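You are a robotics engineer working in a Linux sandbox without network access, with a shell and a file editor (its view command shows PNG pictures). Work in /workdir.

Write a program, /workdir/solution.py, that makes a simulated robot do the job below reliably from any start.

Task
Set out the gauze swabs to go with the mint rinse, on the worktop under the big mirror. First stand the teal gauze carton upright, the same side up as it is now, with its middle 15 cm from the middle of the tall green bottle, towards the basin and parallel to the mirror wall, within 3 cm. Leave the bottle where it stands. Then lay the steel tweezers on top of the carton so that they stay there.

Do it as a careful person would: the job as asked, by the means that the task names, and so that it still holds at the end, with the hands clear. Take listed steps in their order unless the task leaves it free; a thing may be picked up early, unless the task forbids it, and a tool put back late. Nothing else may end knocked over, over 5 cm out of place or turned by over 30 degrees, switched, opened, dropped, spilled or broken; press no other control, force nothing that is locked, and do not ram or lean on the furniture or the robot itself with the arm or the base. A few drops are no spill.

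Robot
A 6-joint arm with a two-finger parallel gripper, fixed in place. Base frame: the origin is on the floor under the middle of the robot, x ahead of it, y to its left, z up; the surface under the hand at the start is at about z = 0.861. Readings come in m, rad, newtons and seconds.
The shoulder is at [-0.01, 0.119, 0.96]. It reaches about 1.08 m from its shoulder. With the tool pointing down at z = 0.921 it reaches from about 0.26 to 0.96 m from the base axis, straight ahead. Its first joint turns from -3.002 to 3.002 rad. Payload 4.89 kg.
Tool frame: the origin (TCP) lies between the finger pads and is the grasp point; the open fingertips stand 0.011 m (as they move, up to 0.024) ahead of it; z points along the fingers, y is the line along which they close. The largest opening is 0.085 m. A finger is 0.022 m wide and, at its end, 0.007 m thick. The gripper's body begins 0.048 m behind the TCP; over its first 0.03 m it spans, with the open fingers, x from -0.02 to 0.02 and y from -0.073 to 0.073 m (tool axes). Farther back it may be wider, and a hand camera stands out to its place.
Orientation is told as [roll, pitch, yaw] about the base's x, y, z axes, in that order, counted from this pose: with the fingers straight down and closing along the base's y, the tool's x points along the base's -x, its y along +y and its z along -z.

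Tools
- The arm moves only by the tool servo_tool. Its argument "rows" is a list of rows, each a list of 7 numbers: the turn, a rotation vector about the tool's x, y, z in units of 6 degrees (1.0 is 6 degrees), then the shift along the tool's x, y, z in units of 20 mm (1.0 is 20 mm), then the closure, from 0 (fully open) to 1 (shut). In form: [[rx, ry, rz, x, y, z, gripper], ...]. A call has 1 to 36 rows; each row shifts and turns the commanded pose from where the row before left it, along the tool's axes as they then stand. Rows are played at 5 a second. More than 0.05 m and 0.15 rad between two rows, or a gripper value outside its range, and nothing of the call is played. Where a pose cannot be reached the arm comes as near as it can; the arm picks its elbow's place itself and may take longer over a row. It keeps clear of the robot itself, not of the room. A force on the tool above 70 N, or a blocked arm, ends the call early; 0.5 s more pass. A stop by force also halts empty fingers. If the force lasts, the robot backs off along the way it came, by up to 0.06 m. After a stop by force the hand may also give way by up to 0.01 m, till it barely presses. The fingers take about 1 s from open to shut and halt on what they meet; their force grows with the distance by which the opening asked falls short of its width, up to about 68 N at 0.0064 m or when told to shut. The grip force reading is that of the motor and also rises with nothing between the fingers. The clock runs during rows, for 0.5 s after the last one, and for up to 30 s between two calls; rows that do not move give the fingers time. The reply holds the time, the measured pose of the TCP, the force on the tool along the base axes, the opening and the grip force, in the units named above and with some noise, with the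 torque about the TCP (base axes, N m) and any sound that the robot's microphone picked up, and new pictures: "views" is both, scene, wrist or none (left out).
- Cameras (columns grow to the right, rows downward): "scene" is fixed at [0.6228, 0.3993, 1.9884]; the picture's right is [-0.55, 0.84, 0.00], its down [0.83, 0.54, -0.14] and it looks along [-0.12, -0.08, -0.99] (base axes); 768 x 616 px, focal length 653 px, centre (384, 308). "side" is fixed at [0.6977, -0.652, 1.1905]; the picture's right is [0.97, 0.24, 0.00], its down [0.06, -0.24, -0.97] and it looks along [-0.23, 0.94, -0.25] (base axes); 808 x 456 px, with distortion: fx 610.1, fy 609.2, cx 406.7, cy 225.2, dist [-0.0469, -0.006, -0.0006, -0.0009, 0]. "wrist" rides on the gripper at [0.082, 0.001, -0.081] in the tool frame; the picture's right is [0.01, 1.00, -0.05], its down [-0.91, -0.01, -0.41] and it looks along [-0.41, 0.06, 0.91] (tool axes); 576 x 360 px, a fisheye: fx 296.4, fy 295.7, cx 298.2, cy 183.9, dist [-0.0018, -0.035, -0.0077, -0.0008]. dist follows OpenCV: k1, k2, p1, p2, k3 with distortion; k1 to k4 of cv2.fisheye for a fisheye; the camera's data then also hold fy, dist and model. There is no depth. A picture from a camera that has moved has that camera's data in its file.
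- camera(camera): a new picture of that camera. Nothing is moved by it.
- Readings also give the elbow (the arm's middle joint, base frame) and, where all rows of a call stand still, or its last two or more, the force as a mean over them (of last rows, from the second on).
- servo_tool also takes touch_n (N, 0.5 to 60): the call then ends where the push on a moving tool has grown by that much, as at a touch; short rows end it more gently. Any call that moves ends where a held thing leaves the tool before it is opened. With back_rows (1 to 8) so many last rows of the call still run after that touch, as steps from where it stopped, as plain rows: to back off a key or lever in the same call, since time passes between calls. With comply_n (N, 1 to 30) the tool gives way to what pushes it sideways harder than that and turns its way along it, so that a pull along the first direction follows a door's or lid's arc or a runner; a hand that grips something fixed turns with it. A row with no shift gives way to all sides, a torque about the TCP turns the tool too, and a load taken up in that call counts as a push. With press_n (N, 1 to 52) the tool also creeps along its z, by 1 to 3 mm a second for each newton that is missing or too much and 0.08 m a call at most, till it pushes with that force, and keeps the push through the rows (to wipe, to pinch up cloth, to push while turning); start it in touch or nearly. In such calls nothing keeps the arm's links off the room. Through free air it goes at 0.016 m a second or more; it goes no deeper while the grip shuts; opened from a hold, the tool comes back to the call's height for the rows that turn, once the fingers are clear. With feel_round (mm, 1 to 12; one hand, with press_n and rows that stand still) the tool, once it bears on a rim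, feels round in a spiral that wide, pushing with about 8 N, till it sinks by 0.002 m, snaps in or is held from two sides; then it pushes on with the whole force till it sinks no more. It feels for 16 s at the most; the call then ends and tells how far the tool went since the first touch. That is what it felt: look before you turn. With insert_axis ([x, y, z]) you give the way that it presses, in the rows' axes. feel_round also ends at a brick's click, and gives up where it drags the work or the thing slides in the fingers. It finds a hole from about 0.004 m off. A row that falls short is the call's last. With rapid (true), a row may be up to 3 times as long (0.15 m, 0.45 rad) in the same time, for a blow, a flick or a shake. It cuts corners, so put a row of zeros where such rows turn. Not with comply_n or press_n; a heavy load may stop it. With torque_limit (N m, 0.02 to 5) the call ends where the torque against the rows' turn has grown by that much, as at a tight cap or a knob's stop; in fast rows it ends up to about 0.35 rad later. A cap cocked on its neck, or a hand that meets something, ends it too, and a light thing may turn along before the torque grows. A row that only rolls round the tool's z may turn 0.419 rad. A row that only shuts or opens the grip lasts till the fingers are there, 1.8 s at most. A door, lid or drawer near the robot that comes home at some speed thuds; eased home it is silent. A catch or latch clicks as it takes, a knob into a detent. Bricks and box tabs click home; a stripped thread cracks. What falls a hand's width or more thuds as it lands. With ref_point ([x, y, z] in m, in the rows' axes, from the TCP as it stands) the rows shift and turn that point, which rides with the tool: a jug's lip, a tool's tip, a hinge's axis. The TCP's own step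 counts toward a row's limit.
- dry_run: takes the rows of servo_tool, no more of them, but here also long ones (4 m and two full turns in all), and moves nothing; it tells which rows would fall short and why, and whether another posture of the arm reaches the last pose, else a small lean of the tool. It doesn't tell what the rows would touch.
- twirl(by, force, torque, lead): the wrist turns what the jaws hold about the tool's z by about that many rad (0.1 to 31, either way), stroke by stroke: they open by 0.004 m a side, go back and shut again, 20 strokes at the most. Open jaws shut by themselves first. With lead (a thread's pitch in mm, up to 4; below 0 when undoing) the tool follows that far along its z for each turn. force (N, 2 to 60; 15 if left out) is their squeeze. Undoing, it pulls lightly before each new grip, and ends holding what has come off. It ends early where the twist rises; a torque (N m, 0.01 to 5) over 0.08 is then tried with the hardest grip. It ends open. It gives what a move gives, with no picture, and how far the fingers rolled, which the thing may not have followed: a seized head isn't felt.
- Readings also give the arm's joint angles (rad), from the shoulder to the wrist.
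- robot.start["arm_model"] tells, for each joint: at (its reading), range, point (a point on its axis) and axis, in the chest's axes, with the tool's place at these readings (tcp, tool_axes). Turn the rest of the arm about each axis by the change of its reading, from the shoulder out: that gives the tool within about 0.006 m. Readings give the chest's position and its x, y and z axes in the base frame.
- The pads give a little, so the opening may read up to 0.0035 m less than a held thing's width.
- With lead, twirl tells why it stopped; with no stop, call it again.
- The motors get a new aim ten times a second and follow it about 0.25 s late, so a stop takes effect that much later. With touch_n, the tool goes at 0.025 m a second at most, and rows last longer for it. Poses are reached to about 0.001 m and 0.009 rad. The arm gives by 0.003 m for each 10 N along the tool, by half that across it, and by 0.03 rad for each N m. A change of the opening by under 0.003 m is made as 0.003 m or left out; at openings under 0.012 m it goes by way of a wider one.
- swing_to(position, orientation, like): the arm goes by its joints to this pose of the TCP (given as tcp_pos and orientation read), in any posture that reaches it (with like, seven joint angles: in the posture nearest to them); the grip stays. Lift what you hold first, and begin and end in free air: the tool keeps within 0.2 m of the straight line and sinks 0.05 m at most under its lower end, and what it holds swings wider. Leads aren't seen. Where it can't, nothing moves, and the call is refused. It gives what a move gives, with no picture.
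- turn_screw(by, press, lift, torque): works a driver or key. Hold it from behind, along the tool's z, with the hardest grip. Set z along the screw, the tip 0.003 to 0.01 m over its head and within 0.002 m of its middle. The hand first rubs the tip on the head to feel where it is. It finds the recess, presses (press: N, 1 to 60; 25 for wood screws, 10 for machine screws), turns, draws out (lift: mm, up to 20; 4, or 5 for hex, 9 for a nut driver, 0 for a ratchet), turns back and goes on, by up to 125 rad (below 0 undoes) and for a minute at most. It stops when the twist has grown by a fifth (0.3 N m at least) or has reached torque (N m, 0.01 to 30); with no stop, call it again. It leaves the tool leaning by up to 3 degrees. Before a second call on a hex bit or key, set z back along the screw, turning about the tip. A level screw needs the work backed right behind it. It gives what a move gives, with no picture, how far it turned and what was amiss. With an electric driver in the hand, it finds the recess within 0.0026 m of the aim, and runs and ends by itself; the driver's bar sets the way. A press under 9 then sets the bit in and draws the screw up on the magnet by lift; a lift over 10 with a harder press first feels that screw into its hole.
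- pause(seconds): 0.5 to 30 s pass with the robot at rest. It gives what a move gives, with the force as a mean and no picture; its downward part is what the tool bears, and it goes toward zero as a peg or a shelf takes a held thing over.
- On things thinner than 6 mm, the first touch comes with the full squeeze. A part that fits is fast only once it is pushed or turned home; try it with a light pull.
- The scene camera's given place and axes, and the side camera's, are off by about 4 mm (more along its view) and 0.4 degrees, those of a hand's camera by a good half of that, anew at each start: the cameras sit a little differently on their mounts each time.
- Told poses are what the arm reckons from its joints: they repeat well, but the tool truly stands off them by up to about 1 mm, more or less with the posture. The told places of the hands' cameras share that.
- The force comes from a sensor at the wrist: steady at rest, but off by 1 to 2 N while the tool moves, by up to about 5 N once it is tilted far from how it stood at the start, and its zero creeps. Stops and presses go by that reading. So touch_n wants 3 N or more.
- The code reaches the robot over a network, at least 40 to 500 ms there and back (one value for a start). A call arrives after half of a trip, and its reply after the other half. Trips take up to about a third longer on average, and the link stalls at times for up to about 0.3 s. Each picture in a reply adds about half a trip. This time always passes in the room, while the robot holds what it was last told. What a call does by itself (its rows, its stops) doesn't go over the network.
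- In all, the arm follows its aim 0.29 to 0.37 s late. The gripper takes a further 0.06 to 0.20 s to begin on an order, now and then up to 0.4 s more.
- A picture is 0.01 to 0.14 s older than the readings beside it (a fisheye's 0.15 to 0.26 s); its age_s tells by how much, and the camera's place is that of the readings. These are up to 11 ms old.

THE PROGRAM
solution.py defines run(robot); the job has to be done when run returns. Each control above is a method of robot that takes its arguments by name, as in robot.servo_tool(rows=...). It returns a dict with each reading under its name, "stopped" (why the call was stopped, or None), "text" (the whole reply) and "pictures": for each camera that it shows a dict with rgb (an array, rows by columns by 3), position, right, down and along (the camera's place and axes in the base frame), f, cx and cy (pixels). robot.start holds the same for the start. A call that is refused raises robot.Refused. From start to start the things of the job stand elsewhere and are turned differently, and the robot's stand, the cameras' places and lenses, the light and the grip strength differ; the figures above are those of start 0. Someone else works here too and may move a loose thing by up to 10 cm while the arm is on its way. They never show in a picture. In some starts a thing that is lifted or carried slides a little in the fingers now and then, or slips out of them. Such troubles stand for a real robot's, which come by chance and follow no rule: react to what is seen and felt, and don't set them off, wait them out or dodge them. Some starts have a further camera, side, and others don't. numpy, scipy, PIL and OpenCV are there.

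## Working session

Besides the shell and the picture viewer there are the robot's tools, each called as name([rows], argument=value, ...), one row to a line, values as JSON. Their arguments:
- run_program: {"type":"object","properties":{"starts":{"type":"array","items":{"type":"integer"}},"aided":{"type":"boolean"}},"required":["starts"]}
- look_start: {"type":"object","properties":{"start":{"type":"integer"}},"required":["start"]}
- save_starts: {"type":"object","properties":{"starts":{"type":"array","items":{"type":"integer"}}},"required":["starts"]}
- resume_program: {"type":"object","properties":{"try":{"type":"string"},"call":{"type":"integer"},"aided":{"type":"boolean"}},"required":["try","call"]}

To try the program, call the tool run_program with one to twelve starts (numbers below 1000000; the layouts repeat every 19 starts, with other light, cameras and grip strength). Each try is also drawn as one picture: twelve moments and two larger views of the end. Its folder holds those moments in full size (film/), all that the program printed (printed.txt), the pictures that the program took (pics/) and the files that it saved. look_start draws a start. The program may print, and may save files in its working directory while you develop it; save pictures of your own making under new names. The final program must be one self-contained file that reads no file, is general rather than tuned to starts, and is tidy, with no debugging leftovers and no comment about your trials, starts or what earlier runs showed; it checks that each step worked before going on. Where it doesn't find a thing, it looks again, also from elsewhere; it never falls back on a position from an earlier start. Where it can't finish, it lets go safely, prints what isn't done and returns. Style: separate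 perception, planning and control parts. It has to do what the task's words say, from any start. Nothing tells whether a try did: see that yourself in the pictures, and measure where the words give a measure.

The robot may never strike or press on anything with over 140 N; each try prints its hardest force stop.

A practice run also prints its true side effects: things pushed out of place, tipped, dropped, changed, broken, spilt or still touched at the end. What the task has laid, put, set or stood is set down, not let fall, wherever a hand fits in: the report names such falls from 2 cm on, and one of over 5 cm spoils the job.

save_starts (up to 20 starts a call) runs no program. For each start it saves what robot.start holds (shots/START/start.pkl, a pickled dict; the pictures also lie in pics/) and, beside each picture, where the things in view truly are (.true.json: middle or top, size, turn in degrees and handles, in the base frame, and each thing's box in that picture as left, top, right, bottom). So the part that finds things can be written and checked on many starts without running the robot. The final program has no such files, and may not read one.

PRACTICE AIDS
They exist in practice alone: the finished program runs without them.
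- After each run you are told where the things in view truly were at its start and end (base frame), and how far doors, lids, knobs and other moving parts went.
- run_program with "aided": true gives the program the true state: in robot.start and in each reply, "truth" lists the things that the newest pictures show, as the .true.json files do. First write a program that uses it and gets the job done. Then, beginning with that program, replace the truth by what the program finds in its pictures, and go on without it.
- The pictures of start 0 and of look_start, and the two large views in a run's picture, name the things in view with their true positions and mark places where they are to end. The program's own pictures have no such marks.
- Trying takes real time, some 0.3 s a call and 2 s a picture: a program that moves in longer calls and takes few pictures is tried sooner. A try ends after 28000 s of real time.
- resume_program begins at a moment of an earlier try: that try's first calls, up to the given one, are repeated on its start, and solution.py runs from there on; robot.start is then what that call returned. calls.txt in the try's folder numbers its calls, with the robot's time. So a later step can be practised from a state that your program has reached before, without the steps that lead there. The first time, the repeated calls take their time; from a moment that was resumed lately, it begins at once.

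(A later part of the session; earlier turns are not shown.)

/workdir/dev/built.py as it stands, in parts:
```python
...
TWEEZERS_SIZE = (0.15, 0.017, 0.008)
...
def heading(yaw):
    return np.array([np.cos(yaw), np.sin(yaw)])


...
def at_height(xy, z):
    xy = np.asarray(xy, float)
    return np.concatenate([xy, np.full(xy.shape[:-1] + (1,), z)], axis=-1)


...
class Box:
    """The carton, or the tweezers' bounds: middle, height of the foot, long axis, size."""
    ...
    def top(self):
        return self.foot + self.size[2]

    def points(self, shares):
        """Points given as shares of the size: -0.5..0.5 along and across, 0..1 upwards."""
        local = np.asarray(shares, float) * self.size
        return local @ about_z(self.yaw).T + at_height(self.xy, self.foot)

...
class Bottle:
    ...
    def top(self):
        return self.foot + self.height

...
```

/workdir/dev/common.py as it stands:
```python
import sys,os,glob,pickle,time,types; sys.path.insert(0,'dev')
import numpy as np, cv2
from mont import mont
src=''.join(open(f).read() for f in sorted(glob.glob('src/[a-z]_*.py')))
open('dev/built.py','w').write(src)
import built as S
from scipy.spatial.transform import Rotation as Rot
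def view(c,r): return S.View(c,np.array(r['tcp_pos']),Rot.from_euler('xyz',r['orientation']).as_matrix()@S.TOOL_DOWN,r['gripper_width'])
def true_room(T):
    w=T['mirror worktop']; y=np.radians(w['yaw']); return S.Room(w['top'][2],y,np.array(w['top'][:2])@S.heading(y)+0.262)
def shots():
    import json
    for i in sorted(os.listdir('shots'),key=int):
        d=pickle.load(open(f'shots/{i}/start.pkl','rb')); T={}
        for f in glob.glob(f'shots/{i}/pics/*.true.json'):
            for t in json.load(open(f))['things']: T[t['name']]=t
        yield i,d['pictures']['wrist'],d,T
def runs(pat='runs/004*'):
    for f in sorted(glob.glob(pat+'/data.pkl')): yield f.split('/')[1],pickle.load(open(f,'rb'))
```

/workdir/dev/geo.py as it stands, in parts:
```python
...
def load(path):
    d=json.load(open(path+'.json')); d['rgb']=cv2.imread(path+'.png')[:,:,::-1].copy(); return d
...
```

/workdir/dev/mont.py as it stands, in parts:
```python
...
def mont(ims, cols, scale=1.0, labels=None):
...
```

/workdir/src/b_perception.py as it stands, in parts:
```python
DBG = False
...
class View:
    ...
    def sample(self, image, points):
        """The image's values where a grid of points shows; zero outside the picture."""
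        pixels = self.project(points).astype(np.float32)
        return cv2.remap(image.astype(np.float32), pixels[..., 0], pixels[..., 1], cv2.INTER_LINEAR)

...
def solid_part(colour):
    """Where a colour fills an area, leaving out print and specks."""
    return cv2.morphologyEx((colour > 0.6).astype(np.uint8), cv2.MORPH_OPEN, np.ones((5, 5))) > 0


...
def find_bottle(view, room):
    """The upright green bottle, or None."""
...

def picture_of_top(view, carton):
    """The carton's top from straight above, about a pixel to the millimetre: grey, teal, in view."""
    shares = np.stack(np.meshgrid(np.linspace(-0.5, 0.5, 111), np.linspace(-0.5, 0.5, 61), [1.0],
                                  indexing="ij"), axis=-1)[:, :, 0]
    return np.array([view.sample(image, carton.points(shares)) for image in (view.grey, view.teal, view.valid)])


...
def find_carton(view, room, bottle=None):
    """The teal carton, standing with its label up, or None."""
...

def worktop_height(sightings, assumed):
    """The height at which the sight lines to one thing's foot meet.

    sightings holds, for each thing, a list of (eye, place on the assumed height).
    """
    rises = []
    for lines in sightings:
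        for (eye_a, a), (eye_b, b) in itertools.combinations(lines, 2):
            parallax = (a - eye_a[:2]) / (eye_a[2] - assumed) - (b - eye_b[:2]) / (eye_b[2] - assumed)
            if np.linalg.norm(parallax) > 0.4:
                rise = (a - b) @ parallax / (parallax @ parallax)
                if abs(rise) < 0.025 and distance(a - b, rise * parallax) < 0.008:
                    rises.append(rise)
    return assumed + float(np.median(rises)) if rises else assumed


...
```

```bash
cd /workdir && cat dev/t3.py dev/t5.py dev/mont.py; nproc
```

```text
from common import *
np.set_printoptions(precision=1,suppress=True)
items=[(f'{n[9:]}/{k}',c,r,L[-1][2]) for n,L in runs() for k,(c,r,T) in enumerate(L)]+list(shots())
bad=[];E={'b':[],'c':[],'t':[]};lab=[]
for name,c,r,T in items:
    if sys.argv[1:] and name not in sys.argv[1:]: continue
    S.DBG=bool(sys.argv[1:])
    v=view(c,r); room=true_room(T); why=''
    b=S.find_bottle(v,room); ca=S.find_carton(v,room,b); t0=time.time(); tw=S.find_tweezers(v,room,[x for x in (b,ca) if x]); dt=time.time()-t0
    t=T['tweezers']; tt=S.Box(np.array(t['centre'][:2]),room.height,np.radians(t['yaw']),S.TWEEZERS_SIZE)
    if tw:
        e=np.r_[1000*(tw.xy-tt.xy)@S.about_z(tt.yaw)[:2,:2],np.degrees(S.wrap(tw.yaw-tt.yaw,np.pi))]; E['t'].append(e)
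        if abs(e[0])>18 or abs(e[1])>10 or abs(e[2])>4: why+=f' T{e}'
    elif S.share_in_view(v,v.valid,tt.corners())>0.99 and abs((tt.xy-v.eye[:2])@room.along)<0.35: why+=' Tmiss'
    if 'mint rinse bottle' in T:
        tb=S.Bottle(np.array(T['mint rinse bottle']['centre'][:2]),room.height)
        if b:
            e=1000*np.r_[b.xy-tb.xy,b.radius,b.height]; E['b'].append(e)
            if np.hypot(*e[:2])>10: why+=f' B{e}'
        elif S.share_in_view(v,v.valid,tb.corners())>0.6: why+=' Bmiss'
    tc=S.Box(np.array(T['gauze box']['centre'][:2]),room.height,np.radians(T['gauze box']['yaw']),S.CARTON_SIZE)
    if ca:
        e=np.r_[1000*(ca.xy-tc.xy),np.degrees(S.wrap(ca.yaw-tc.yaw)),1000*np.array(ca.size)]; E['c'].append(e)
        if np.hypot(*e[:2])>10 or abs(e[2])>4: why+=f' C{e}'
    elif S.share_in_view(v,v.valid,tc.corners())>0.95: why+=' Cmiss'
    if why: print(name,why); bad.append(c['rgb'][:,:,::-1].copy()); lab.append(name+why[:12])
for k in E: print(k,len(E[k]),np.mean(E[k],0),np.std(E[k],0))
print(dt)
if bad: cv2.imwrite('dev/a.png',mont(bad[:16],4,0.7,lab))
from common import *
np.set_printoptions(precision=3,suppress=True,linewidth=200)
print(np.ptp([S.Body(r).camera for _,c,r,T in shots()],axis=0))
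body=S.Body(next(shots())[2]); print(vars(body))
for name,L in runs():
    T=L[-1][2]; room=true_room(T); P=S.Planner(body,room); t0=time.time()
    b=S.Bottle(np.array(T['mint rinse bottle']['centre'][:2]),room.height)
    c,t=[S.Box(np.array(T[k]['centre'][:2]),room.height,np.radians(T[k]['yaw']),tuple(T[k]['size'])) for k in ('gauze box','tweezers')]
    goal=b.xy-0.15*room.along
    tg=P.carton_targets(c,goal); g=P.best_grip(P.carton_grips(c,[b,t]),tg,0.085,[b,t]); cost,pl=P.best_target(g,tg,0.085,[b,t])
    up=np.array([0,0,0.022,0,0]); path=P.path(g.pose+up,g.pose_for(pl)+up,0.058,[b,t],g); t1=time.time()
    r=[g.pose+up]+path; gap=body.gaps(np.vstack([S.poses_between(x,y) for x,y in zip(r,r[1:])]),np.vstack([body.hand_balls(0.058),g.balls()]),[b]).min()
    tg=P.tweezers_targets(pl); g2=P.best_grip(P.tweezers_grips(t,[b,pl]),tg,0.042,[b,pl]); cost2,pl2=P.best_target(g2,tg,0.042,[b,pl])
    path2=P.path(g2.pose+up,g2.pose_for(pl2)+up,0.017,[b,pl],g2)
    print(name[9:],g.pose[:2]-c.xy,np.degrees(g.pose[3:]),pl.xy-goal,len(path),round(gap,3),'|',g2.pose[:2]-t.xy,np.degrees(g2.pose[3:]),pl2.xy-pl.xy,round(np.degrees(g2.pose_for(pl2)[3])),len(path2),f'{t1-t0:.1f} {time.time()-t1:.1f}')
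import cv2, numpy as np, sys
def mont(ims, cols, scale=1.0, labels=None):
    out=[]
    for i,im in enumerate(ims):
        im=cv2.resize(im,None,fx=scale,fy=scale,interpolation=cv2.INTER_AREA if scale<1 else cv2.INTER_CUBIC)
        if labels is not None: cv2.putText(im,str(labels[i]),(5,20),0,0.7,(0,255,255),2)
        out.append(im)
    h=max(o.shape[0] for o in out); w=max(o.shape[1] for o in out)
    out=[cv2.copyMakeBorder(o,0,h-o.shape[0],0,w-o.shape[1],0) for o in out]
    while len(out)%cols: out.append(np.zeros_like(out[0]))
    return np.vstack([np.hstack(out[i:i+cols]) for i in range(0,len(out),cols)])
2
```

```bash
cd /workdir && for s in 2 4 6; do echo == $s; awk '/touch_n.: 6.0/{f=1} f{print} /The carton stands/{if(f) exit}' runs/005_start$s/printed.txt | grep -v "'views'" | sed -e 's/stopped in row/ST/' -e 's/: the force on.*//' | sed -E 's/\| bottle[^|]*//; s/\| tweezers.*//' | cut -c1-170; done
```

```text
== 2
  t35.2 n10 {'touch_n': 6.0} [ 0.482  0.438  0.896  0.115 -0.009] F[0.4, 0.4, -0.6] ask0.0850 w0.0852 g0.1  
  t36.6 n2  [ 0.482  0.438  0.896  0.115 -0.009] F[0.2, 0.4, -0.5] ask0.0618 w0.0624 g0.1  
  t37.8 n2  [ 0.482  0.438  0.897  0.115 -0.009] F[-0.9, 0.4, 2.2] ask0.0587 w0.0568 g24.7  
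  t38.5 n4  [ 0.482  0.438  0.901  0.115 -0.009] F[-0.5, 0.6, -0.3] ask0.0587 w0.0596 g0.0 ST 2: the held thing left the tool; the commanded pose is now the measured one 
Looking again, because a move fell short: ST 2: the held thing left the tool; the commanded pose is now the measured one.
  t40.1 n2  [ 0.482  0.438  0.901  0.115 -0.009] F[-0.3, 1.0, -0.7] ask0.0850 w0.0852 g0.1  
  t42.9 n11  [ 0.482  0.437  1.107  0.115 -0.009] F[0.3, 0.7, -0.7] ask0.0850 w0.0852 g0.1  
LOOK 6 | carton [0.483 0.437] 7 (true [0.488, 0.439, 0.883] 7.0 0) 
  t45.7 n2  [ 0.482  0.437  1.107  0.115 -0.009] F[0.1, 0.5, -0.7] ask0.0850 w0.0852 g0.1  
LOOK 7 | carton [0.483 0.437] 7 (true [0.488, 0.439, 0.883] 7.0 0) 
  t49.3 n6  [ 0.482  0.438  0.956  0.124 -0.001] F[0.9, 0.2, 0.2] ask0.0850 w0.0852 g0.1  
LOOK 8 | carton [0.483 0.437] 7 (true [0.488, 0.439, 0.883] 7.0 0) 
  t53.0 n1  [0.483 0.437 0.941 0.124 0.005] F[0.5, 0.6, -0.3] ask0.0850 w0.0852 g0.0  
  t55.4 n9 {'touch_n': 6.0} [ 0.483  0.437  0.896  0.123 -0.002] F[-0.2, 0.5, 0.4] ask0.0850 w0.0852 g0.1  
  t56.8 n2  [ 0.483  0.437  0.896  0.123 -0.002] F[-0.5, 0.4, 0.4] ask0.0606 w0.0612 g0.0  
  t57.8 n2  [ 0.483  0.437  0.896  0.123 -0.002] F[-0.4, 0.8, 0.7] ask0.0575 w0.0584 g2.2  
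  t59.0 n2  [ 0.483  0.437  0.896  0.123 -0.002] F[-0.3, 0.5, 1.0] ask0.0544 w0.0576 g10.1  
  t60.4 n4  [ 0.483  0.437  0.918  0.123 -0.002] F[0.0, 0.7, -1.3] ask0.0544 w0.0576 g10.0  
LOOK 9 | carton - (true [0.489, 0.437, 0.905] 7.0 0) 
  t64.5 n12  [ 0.566  0.315  0.92   0.124 -0.009] F[-0.1, 1.2, -1.0] ask0.0544 w0.0576 g9.3  
LOOK 10 | carton - (true [0.572, 0.316, 0.906] 7.0 0) 
  t67.9 n5  [ 0.629  0.323  0.918  0.124 -0.007] F[-0.4, 0.1, -0.8] ask0.0544 w0.0576 g10.0  
LOOK 11 | carton - (true [0.634, 0.324, 0.905] 7.0 0) 
  t70.5 n1  [ 0.629  0.324  0.919  0.124 -0.009] F[-0.6, 0.3, -0.7] ask0.0544 w0.0576 g9.5  
  t71.9 n4 {'touch_n': 3.5} [ 0.629  0.324  0.903  0.124 -0.002] F[-0.1, 0.1, -0.3] ask0.0544 w0.0576 g9.6  
  t74.1 n10 {'touch_n': 3.5} [0.629 0.324 0.896 0.126 0.002] F[0.1, 0.9, 0.1] ask0.0544 w0.0576 g9.5 ST 8
  t75.0 n1  [0.629 0.323 0.898 0.124 0.003] F[0.0, 0.4, -0.8] ask0.0544 w0.0576 g9.8  
  t76.3 n7 {'touch_n': 3.5} [0.629 0.323 0.896 0.124 0.   ] F[0.2, 0.5, -0.4] ask0.0544 w0.0576 g9.2 ST 4
  t77.9 n2  [0.629 0.323 0.896 0.124 0.   ] F[0.2, 0.8, -0.1] ask0.0850 w0.0848 g0.1  
  t80.7 n11  [ 0.629  0.323  1.107  0.124 -0.002] F[-0.2, 0.5, -0.8] ask0.0850 w0.0848 g0.0  
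LOOK 12 | carton [0.628 0.323] 7 (true [0.635, 0.324, 0.883] 7.0 0) 
The carton stands 1 mm from its goal.
== 4
  t41.1 n9 {'touch_n': 6.0} [ 0.799  0.372  0.911  0.064 -0.139] F[-0.4, -0.6, -0.1] ask0.0850 w0.0851 g0.1  
  t42.7 n2  [ 0.799  0.372  0.911  0.064 -0.139] F[-0.3, -0.1, 0.3] ask0.0610 w0.0611 g0.0  
  t43.8 n2  [ 0.799  0.372  0.911  0.064 -0.139] F[-0.3, 0.0, 0.6] ask0.0579 w0.0597 g5.6  
  t45.4 n4  [ 0.799  0.372  0.932  0.063 -0.14 ] F[-0.3, -0.2, -0.8] ask0.0579 w0.0597 g5.8  
LOOK 6 | carton - (true [0.803, 0.373, 0.916] 4.0 1) 
  t49.1 n7  [ 0.74   0.437  0.93   0.065 -0.139] F[-0.2, -0.4, -1.0] ask0.0579 w0.0597 g5.1  
LOOK 7 | carton - (true [0.744, 0.437, 0.914] 4.0 0) 
  t53.0 n8  [ 0.654  0.38   0.93   0.065 -0.139] F[0.1, 0.3, -0.9] ask0.0579 w0.0597 g6.0  
LOOK 8 | carton - (true [0.659, 0.38, 0.914] 4.0 0) 
  t57.9 n11  [ 0.572  0.264  0.929  0.063 -0.14 ] F[-0.3, 0.2, -0.7] ask0.0579 w0.0597 g5.5  
LOOK 9 | carton - (true [0.577, 0.264, 0.913] 4.0 1) 
  t62.6 n14  [ 0.664  0.111  0.931  0.065 -0.14 ] F[-0.3, -0.1, -0.6] ask0.0579 w0.0597 g5.1  
LOOK 10 | carton - (true [0.669, 0.111, 0.915] 4.0 0) 
  t65.3 n2  [ 0.683  0.111  0.93   0.065 -0.138] F[-0.8, -0.4, -0.7] ask0.0579 w0.0597 g5.7  
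LOOK 11 | carton - (true [0.688, 0.111, 0.914] 4.0 0) 
  t68.5 n5  [ 0.74   0.116  0.933  0.071 -0.145] F[-0.5, -0.1, -1.2] ask0.0579 w0.0597 g5.6  
LOOK 12 | carton - (true [0.745, 0.116, 0.917] 4.0 0) 
  t71.3 n1  [ 0.74   0.116  0.933  0.061 -0.142] F[-0.4, -0.6, -0.5] ask0.0579 w0.0597 g5.4  
  t72.7 n3 {'touch_n': 3.5} [ 0.74   0.115  0.918  0.072 -0.141] F[-0.1, -0.1, -0.4] ask0.0579 w0.0597 g5.2  
  t74.9 n10 {'touch_n': 3.5} [ 0.741  0.116  0.911  0.072 -0.141] F[0.3, -0.6, 0.9] ask0.0579 w0.0597 g6.0 ST 8
  t75.9 n1  [ 0.741  0.116  0.913  0.07  -0.133] F[-0.2, -0.2, -0.9] ask0.0579 w0.0597 g5.4  
  t77.4 n6 {'touch_n': 3.5} [ 0.74   0.116  0.911  0.063 -0.141] F[-0.4, -0.3, 0.4] ask0.0579 w0.0597 g5.3 ST 5
  t79.1 n2  [ 0.74   0.116  0.911  0.063 -0.141] F[-0.3, -0.3, 0.5] ask0.0850 w0.0848 g0.0  
  t82.1 n11  [ 0.741  0.115  1.122  0.063 -0.141] F[0.1, -0.5, -0.3] ask0.0850 w0.0848 g0.1  
  t83.2 n2  [0.74  0.115 1.122 0.078 0.002] F[0.1, -0.2, 0.1] ask0.0850 w0.0851 g0.1  
LOOK 13 | carton [0.742 0.116] 4 (true [0.745, 0.116, 0.895] 4.0 0) 
The carton stands 4 mm from its goal.
== 6
  t53.8 n10 {'touch_n': 6.0} [ 0.402  0.627  0.899  0.084 -0.14 ] F[0.1, 0.1, 0.7] ask0.0850 w0.0852 g0.1  
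  t55.5 n2  [ 0.402  0.627  0.9    0.082 -0.147] F[0.1, 0.1, 1.0] ask0.0606 w0.0612 g0.4  
  t56.7 n2  [ 0.402  0.627  0.9    0.082 -0.147] F[0.2, 0.5, 1.3] ask0.0575 w0.0592 g7.5  
  t58.4 n4  [ 0.402  0.627  0.921  0.084 -0.145] F[0.2, 0.1, -0.9] ask0.0575 w0.0592 g7.8  
LOOK 7 | carton - (true [0.418, 0.628, 0.904] 5.0 2) 
  t62.9 n11  [ 0.47   0.497  0.922  0.077 -0.14 ] F[0.2, 0.2, -0.3] ask0.0575 w0.0592 g7.2  
LOOK 8 | carton - (true [0.486, 0.498, 0.904] 4.0 2) 
  t67.3 n11  [ 0.534  0.368  0.921  0.077 -0.14 ] F[0.1, 0.3, -0.4] ask0.0575 w0.0592 g7.3  
LOOK 9 | carton - (true [0.55, 0.368, 0.903] 4.0 2) 
  t72.0 n12  [ 0.605  0.239  0.92   0.077 -0.141] F[0.1, 0.6, -0.8] ask0.0575 w0.0592 g7.3  
LOOK 10 | carton - (true [0.62, 0.24, 0.902] 4.0 2) 
  t76.6 n12  [ 0.675  0.109  0.919  0.075 -0.141] F[-0.1, 0.7, -0.3] ask0.0575 w0.0592 g7.4  
LOOK 11 | carton - (true [0.69, 0.11, 0.901] 4.0 2) 
  t81.3 n12  [ 0.765 -0.018  0.919  0.075 -0.143] F[-0.1, 0.4, -0.3] ask0.0575 w0.0592 g7.3  
LOOK 12 | carton - (true [0.781, -0.018, 0.897] 4.0 8) 
  t84.4 n3  [ 0.805 -0.015  0.919  0.075 -0.141] F[-0.1, 0.0, -0.6] ask0.0575 w0.0592 g8.4  
LOOK 13 | carton - (true [0.82, -0.015, 0.897] 4.0 8) 
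  t87.7 n2  [ 0.829 -0.014  0.922  0.086 -0.136] F[0.0, 0.0, -0.2] ask0.0575 w0.0592 g7.8  
LOOK 14 | carton - (true [0.843, -0.014, 0.9] 5.0 8) 
  t90.8 n2  [ 0.824 -0.021  0.922  0.077 -0.136] F[0.4, 0.7, -0.5] ask0.0575 w0.0592 g7.8  
  t92.5 n4 {'touch_n': 3.5} [ 0.824 -0.021  0.914  0.075 -0.143] F[0.4, 0.1, -0.4] ask0.0575 w0.0592 g8.0 ST 4
  t94.0 n14 {'touch_n': 3.5} [ 0.824 -0.021  0.913  0.077 -0.15 ] F[-0.2, 0.1, 0.6] ask0.0575 w0.0592 g7.4 ST 4
  t95.1 n1  [ 0.824 -0.021  0.915  0.077 -0.15 ] F[0.3, 0.2, -0.4] ask0.0575 w0.0592 g7.7  
  t96.8 n15 {'touch_n': 3.5} [ 0.823 -0.021  0.912  0.083 -0.155] F[0.5, 0.2, 0.2] ask0.0575 w0.0592 g7.6 ST 5
  t98.6 n2  [ 0.824 -0.02   0.912  0.083 -0.155] F[0.2, 0.1, 0.5] ask0.0850 w0.0852 g0.1  
  t101.5 n10  [ 0.825 -0.021  1.111  0.085 -0.148] F[0.1, -0.1, -0.4] ask0.0850 w0.0852 g0.1  
  t102.8 n2  [ 0.786 -0.023  1.111  0.079 -0.005] F[0.5, 0.0, 0.1] ask0.0850 w0.0852 g0.0  
LOOK 15 | carton [ 0.835 -0.017] 5 (true [0.837, -0.02, 0.884] 5.0 0) 
The carton stands 6 mm from its goal.
```

```bash
cd /workdir && cat > dev/show.py <<'E'
from common import *
# usage: show.py run:idx ... (scale via env)
ims=[];lab=[]
for a in sys.argv[1:]:
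    r,ks=a.split(':'); L=pickle.load(open(glob.glob(f'runs/{r}/data.pkl')[0],'rb'))
    for k in ks.split(','):
        ims.append(L[int(k)][0]['rgb'][:,:,::-1].copy()); lab.append(f"{r.split('start')[-1]}/{k}")
cv2.imwrite('dev/a.png',mont(ims,int(os.environ.get('C',3)),float(os.environ.get('S',1)),lab))
E
python3 dev/show.py 005_start13:5,6,11,15,20,23,24 005_start6:6,7
```

```text
(no output)
```

View /workdir/dev/a.png

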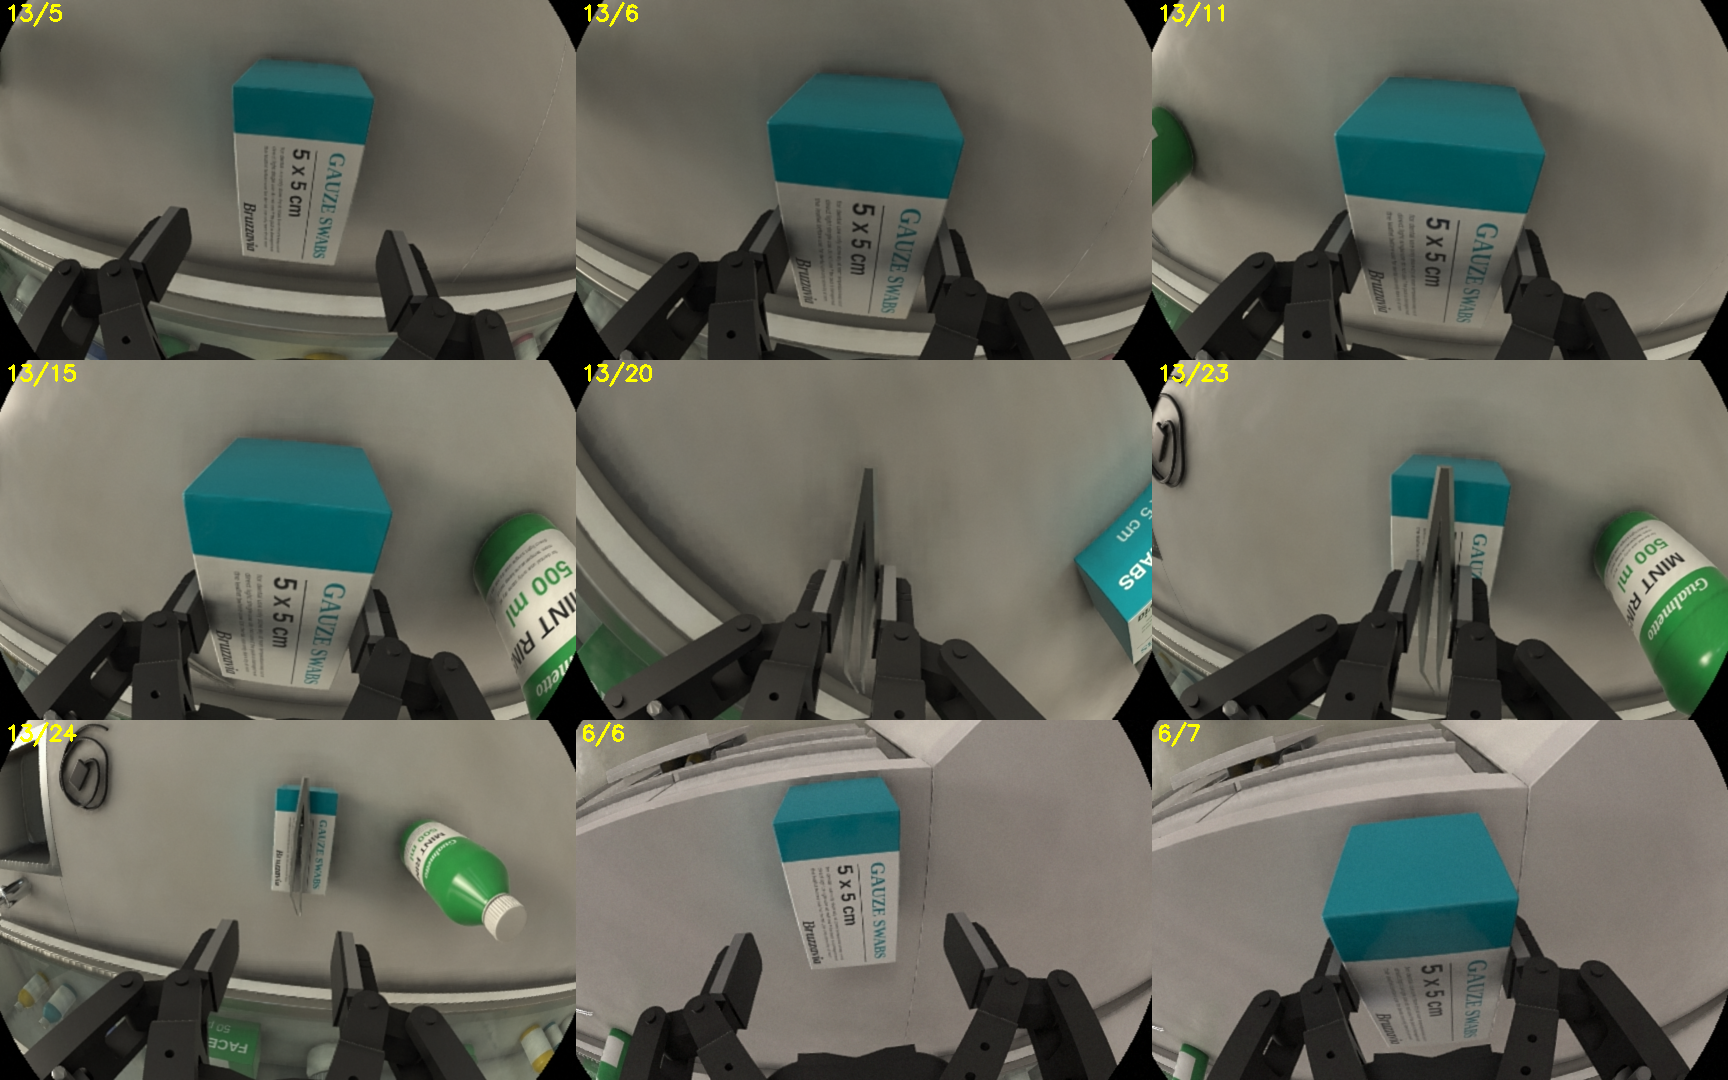

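```bash
cd /workdir && sed -n 14,30p runs/005_start2/calls.txt | cut -c1-300; python3 - <<'E'
import pickle
for s in (2,4,6,13):
    L=pickle.load(open(f'runs/005_start{s}/data.pkl','rb'))
    T=L[-1][2]
    print(s,{k:(v.get('size'),v.get('top')) for k,v in T.items() if k in('gauze box','tweezers','mint rinse bottle','mirror worktop')})
print(list(T)); print(L[-1][1]['text'])
E
```

```text
14 32.6 s servo_tool
15 35.2 s servo_tool
16 36.6 s servo_tool
17 37.8 s servo_tool
18 38.5 s servo_tool
19 40.1 s servo_tool
20 42.9 s servo_tool
21 43.7 s servo_tool
22 45.7 s servo_tool
23 46.5 s servo_tool
24 49.3 s servo_tool
25 50.1 s servo_tool
26 53.0 s servo_tool
27 55.4 s servo_tool
28 56.8 s servo_tool
29 57.8 s servo_tool
30 59.0 s servo_tool
2 {'gauze box': ([0.11, 0.06, 0.06], None), 'mirror worktop': ([0.38, 0.8], [0.618, 0.31, 0.853]), 'tweezers': ([0.151, 0.017, 0.008], None), 'mint rinse bottle': ([0.07, 0.07, 0.19], None)}
4 {'gauze box': ([0.11, 0.06, 0.06], None), 'mirror worktop': ([0.38, 0.8], [0.639, 0.208, 0.865]), 'tweezers': ([0.151, 0.017, 0.008], None), 'mint rinse bottle': ([0.07, 0.07, 0.19], None)}
6 {'gauze box': ([0.11, 0.06, 0.06], None), 'mirror worktop': ([0.38, 0.8], [0.628, 0.276, 0.854]), 'tweezers': ([0.151, 0.017, 0.008], None), 'mint rinse bottle': ([0.07, 0.07, 0.19], None)}
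13 {'gauze box': ([0.11, 0.06, 0.06], None), 'mirror worktop': ([0.38, 0.8], [0.646, 0.215, 0.864]), 'tweezers': ([0.151, 0.017, 0.008], None), 'mint rinse bottle': ([0.07, 0.07, 0.19], None)}
['gauze box', 'mirror worktop', 'tweezers', 'mint rinse bottle', 'sensor lead', 'x-ray sensor', 'glass cabinet left door', 'glove box', 'bond dropper bottle', 'alcohol bottle', 'saline bottle', 'gum gel bottle', 'polishing paste tub', 'putty base tub', 'fluoride gel bottle', 'glass cabinet right door', 'mask box', 'putty catalyst tub', 'eugenol dropper bottle', 'bur stand', 'primer dropper bottle', 'setting timer']
time: 164.2
tcp_pos: [0.7037, -0.0507, 1.1129]
orientation: [0.007, 0.002, 0.085]
ft_force: [-0.5, -0.4, 0.0]
mean force: [-0.58, -0.33, 0.02]
ft_torque: [0.02, -0.07, 0.0]
gripper_width: 0.0445
gripper_force: 0.0
joint angles: [-0.29, 0.337, 0.0, 1.25, 1.583, 1.566, -0.375]
elbow: [0.1961, -0.033, 1.3609]
joints allow a turn about the tool's z of: [3.316, -2.618]
chest position: [-0.0, -0.0, 0.9601]
chest axes: [[1.0, 0.0, 0.0], [0.0, 1.0, 0.0], [0.0, 0.0, 1.0]]
```

```bash
cd /workdir && cat > solution.py <<'E'
import numpy as np
def run(robot):
    print(robot.start['gripper_width'],robot.start['tcp_pos'])
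    def g(w,n=2):
        d=robot.servo_tool(rows=[[0,0,0,0,0,0,1-w/0.085]]*n); print(n,round(w,4),d['time'],d['gripper_width'],d['gripper_force'],d['stopped'])
    for k in range(2):
        g(0.0587); g(0.0587); g(0.0587)
        g(0.085); g(0.0618)
    for w in (0.08,0.0769,0.0738,0.0707,0.0676,0.0645,0.0614,0.0583): g(w,1)
    g(0.0583)
    for w in (0.08,0.0769,0.0738,0.0707,0.0676,0.0645,0.0614,0.0583): g(w,2)
    for w in (0.08,0.0765,0.073,0.0695,0.066,0.0625,0.059): g(w,3)
    g(0.085)
E
```

```text
(no output)
```

resume_program(try="005_start2", call=16)

```text
start 2: the program ran to its end; ended at 79 s after 35 calls; force stops 0; side effects: the hand isn't clear of st gauze box; picture: runs/006_start2/film.png
truly, at the start (base frame, m): gauze box middle [0.488, 0.439, 0.883], turned 7.0 degrees; mirror worktop top [0.618, 0.31, 0.853], turned 7.0 degrees; tweezers middle [0.55, 0.175, 0.857], turned 32.0 degrees; sensor lead middle [0.618, -0.279, 0.856]; x-ray sensor middle [0.617, -0.285, 0.857], turned -8.0 degrees
truly, at the end (base frame, m): gauze box middle [0.488, 0.439, 0.883], turned 7.0 degrees; mirror worktop top [0.618, 0.31, 0.853], turned 7.0 degrees; tweezers middle [0.55, 0.175, 0.857], turned 32.0 degrees; mint rinse bottle middle [0.615, 0.474, 0.948], turned 7.0 degrees
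truly, parts that move: glass cabinet left door slides from 0 (shut) to 720 (open) mm: 0 at the start, 0 to 0 on the way, 0 at the end
0.0624 [0.4822, 0.4376, 0.8963]
2 0.0587 37.8 0.0568 23.7 None
2 0.0587 38.4 0.0592 0.1 stopped in row 2: the held thing left the tool; the commanded pose is now the measured one
2 0.0587 39.4 0.0592 0.1 None
2 0.085 40.8 0.0852 0.0 None
2 0.0618 42.3 0.0624 0.1 None
2 0.0587 43.3 0.0592 0.0 None
2 0.0587 44.3 0.0592 0.0 None
2 0.0587 45.3 0.0592 0.1 None
2 0.085 46.7 0.0852 0.0 None
2 0.0618 48.1 0.0624 0.0 None
1 0.08 49.4 0.0804 0.2 None
1 0.0769 50.7 0.0772 0.1 None
1 0.0738 52.1 0.0744 0.1 None
1 0.0707 53.5 0.0712 0.2 None
1 0.0676 54.9 0.0672 0.0 None
1 0.0645 56.3 0.0644 0.0 None
1 0.0614 57.7 0.0612 0.1 None
1 0.0583 59.1 0.0584 0.9 None
2 0.0583 60.1 0.0584 0.5 None
2 0.08 61.5 0.0804 0.1 None
2 0.0769 62.5 0.0776 0.1 None
2 0.0738 63.5 0.0744 0.0 None
2 0.0707 64.5 0.0704 0.1 None
2 0.0676 65.6 0.0676 0.1 None
2 0.0645 66.6 0.0644 0.1 None
2 0.0614 67.6 0.0616 0.2 None
2 0.0583 68.6 0.0584 0.0 None
3 0.08 70.2 0.0804 0.1 None
3 0.0765 71.5 0.0764 0.0 None
3 0.073 72.7 0.0736 0.1 None
3 0.0695 73.9 0.0696 0.1 None
3 0.066 75.1 0.0664 0.1 None
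3 0.0625 76.3 0.0624 0.1 None
3 0.059 77.5 0.0596 0.1 None
2 0.085 79.0 0.0852 0.1 None
```

```bash
cd /workdir && python3 - <<'E'
import re
def sub(f,a,b):
    s=open(f).read(); assert s.count(a)==1,(f,a,s.count(a)); open(f,'w').write(s.replace(a,b))
P='src/b_perception.py'
s=open(P).read(); s=s[:s.index('def worktop_height')]
s+='''def changes_on_top(top, bare_top):
    """How much each place of the carton's top differs from its bare look, once the two are aligned."""
    def layers(picture):
        shade = np.log(np.maximum(picture[0], 0.1))
        return np.array([cv2.GaussianBlur(layer, (0, 0), 1.2) for layer in (shade, picture[1])])

    now, before, options = layers(top), layers(bare_top), []
    for shift in itertools.product(range(-3, 4), repeat=2):
        shade, teal = now - np.roll(before, shift, axis=(1, 2))
        change = np.abs(shade - np.median(shade)) + 0.5 * np.abs(teal)
        options.append((np.minimum(change, 0.4) * top[2] * bare_top[2])[4:-4, 4:-4])
    return min(options, key=np.mean)


def find_tweezers_on_top(view, carton, bare_top):
    """The tweezers, a new straight streak that runs across most of the carton's top, or None."""
    changes = changes_on_top(picture_of_top(view, carton), bare_top).ravel()
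    spots = top_grid(carton)[4:-4, 4:-4, :2].reshape(-1, 2) - carton.xy
    found, best = None, 0.05
    for yaw, offset in itertools.product(np.radians(np.arange(0, 180, 3)), np.arange(-0.026, 0.027, 0.002)):
        normal = heading(yaw + np.pi / 2)
        aside = np.abs(spots @ normal - offset)
        strip = np.flatnonzero(aside < 0.006)
        if len(strip) > 400:
            stretches = np.array_split(strip[np.argsort(spots[strip] @ heading(yaw))], 6)
            strengths = [changes[stretch].mean() for stretch in stretches]
            score = (np.sort(strengths)[1] + np.mean(strengths)) / 2 - np.median(changes[aside > 0.014])
            if score > best:
                found, best = Box(carton.xy + offset * normal, carton.top, yaw, TWEEZERS_SIZE), score
    DBG and print('   top',best)
    return found


def carton_has_slid(gripped, view):
    """Tell whether the held carton's teal shows elsewhere in the picture than when it was gripped."""
    before, now = (solid_part(picture.teal) & gripped.valid & view.valid for picture in (gripped, view))
    near = ndimage.binary_dilation(before, iterations=25)
    DBG and print('   slid',((before ^ now) & near).sum()/before.sum())
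    return ((before ^ now) & near).sum() > 0.25 * before.sum()


'''
open(P,'w').write(s)
sub(P,'''def picture_of_top(view, carton):
    """The carton's top from straight above, about a pixel to the millimetre: grey, teal, in view."""
    shares = np.stack(np.meshgrid(np.linspace(-0.5, 0.5, 111), np.linspace(-0.5, 0.5, 61), [1.0],
                                  indexing="ij"), axis=-1)[:, :, 0]
    return np.array([view.sample(image, carton.points(shares)) for image in (view.grey, view.teal, view.valid)])
''','''def top_grid(carton):
    """Points all over the carton's top, about a millimetre apart."""
    shares = np.meshgrid(np.linspace(-0.5, 0.5, 111), np.linspace(-0.5, 0.5, 61), indexing="ij")
    return carton.points(at_height(np.dstack(shares), 1.0))


def picture_of_top(view, carton):
    """The carton's top from straight above, in three layers: grey, teal, in view."""
    return np.array([view.sample(image, top_grid(carton)) for image in (view.grey, view.teal, view.valid)])
''')
E
cat > dev/t7.py <<'E'
from common import *
S.DBG=False
def get(r,k):
    L=pickle.load(open(f'runs/{r}/data.pkl','rb')); c,rd,T=L[k]; return view(c,rd),L[-1][2]
def cart(r,k):
    v,T=get(r,k); room=true_room(T); S.DBG=False; c=S.find_carton(v,room,S.find_bottle(v,room)); S.DBG=True; return v,c
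v0,c0=cart('005_start13',16); bare=S.picture_of_top(v0,c0)
ims=[]
for k in (24,18,3,4,5,2):
    v,c=cart('005_start13',k); t=time.time(); print(k,S.find_tweezers_on_top(v,c,bare),time.time()-t)
    ims.append(np.hstack([np.clip(S.picture_of_top(v,c)[0][4:-4]*150,0,255),S.changes_on_top(S.picture_of_top(v,c),bare)*600]).astype(np.uint8))
cv2.imwrite('dev/a.png',mont(ims,3,3))
for r,a,ks in (('005_start6',7,range(8,15)),('005_start4',6,range(7,13)),('005_start2',9,(10,11)),('005_start13',6,(10,15))):
    print(r)
    for k in ks: S.carton_has_slid(get(r,a)[0],get(r,k)[0])
S.carton_has_slid(get('005_start4',6)[0],get('005_start13',6)[0])
E
python3 dev/t7.py
```

```text
   top 0.24609897
24 Box(xy=array([ 0.70231729, -0.04647107]), foot=np.float64(0.923487191202563), yaw=np.float64(0.10471975511965978), size=(0.15, 0.017, 0.008)) 0.2087388038635254
   top 0.05207501
18 Box(xy=array([ 0.68471446, -0.03541641]), foot=np.float64(0.9251846092681276), yaw=np.float64(0.9424777960769379), size=(0.15, 0.017, 0.008)) 0.20481109619140625
   top 0.05
3 None 0.1900920867919922
   top 0.05
4 None 0.19233250617980957
   top 0.05
5 None 0.21429777145385742
   top 0.05
2 None 0.20300722122192383
005_start6
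   slid 0.0032326444091149973
   slid 0.004133983464066144
   slid 0.00397456279809221
   slid 0.0030736618971913088
   slid 0.05147097800159025
   slid 0.06072960237200191
   slid 0.051162544356760764
005_start4
   slid 0.006131336004180457
   slid 0.005155896185333565
   slid 0.004434202716385601
   slid 0.005542193872215832
   slid 0.005499669323679905
   slid 0.006334180210907319
005_start2
   slid 0.001584253480556889
   slid 0.0016778523489932886
005_start13
   slid 0.14288553259141495
   slid 0.1779610492845787
   slid 0.644771794252596
```

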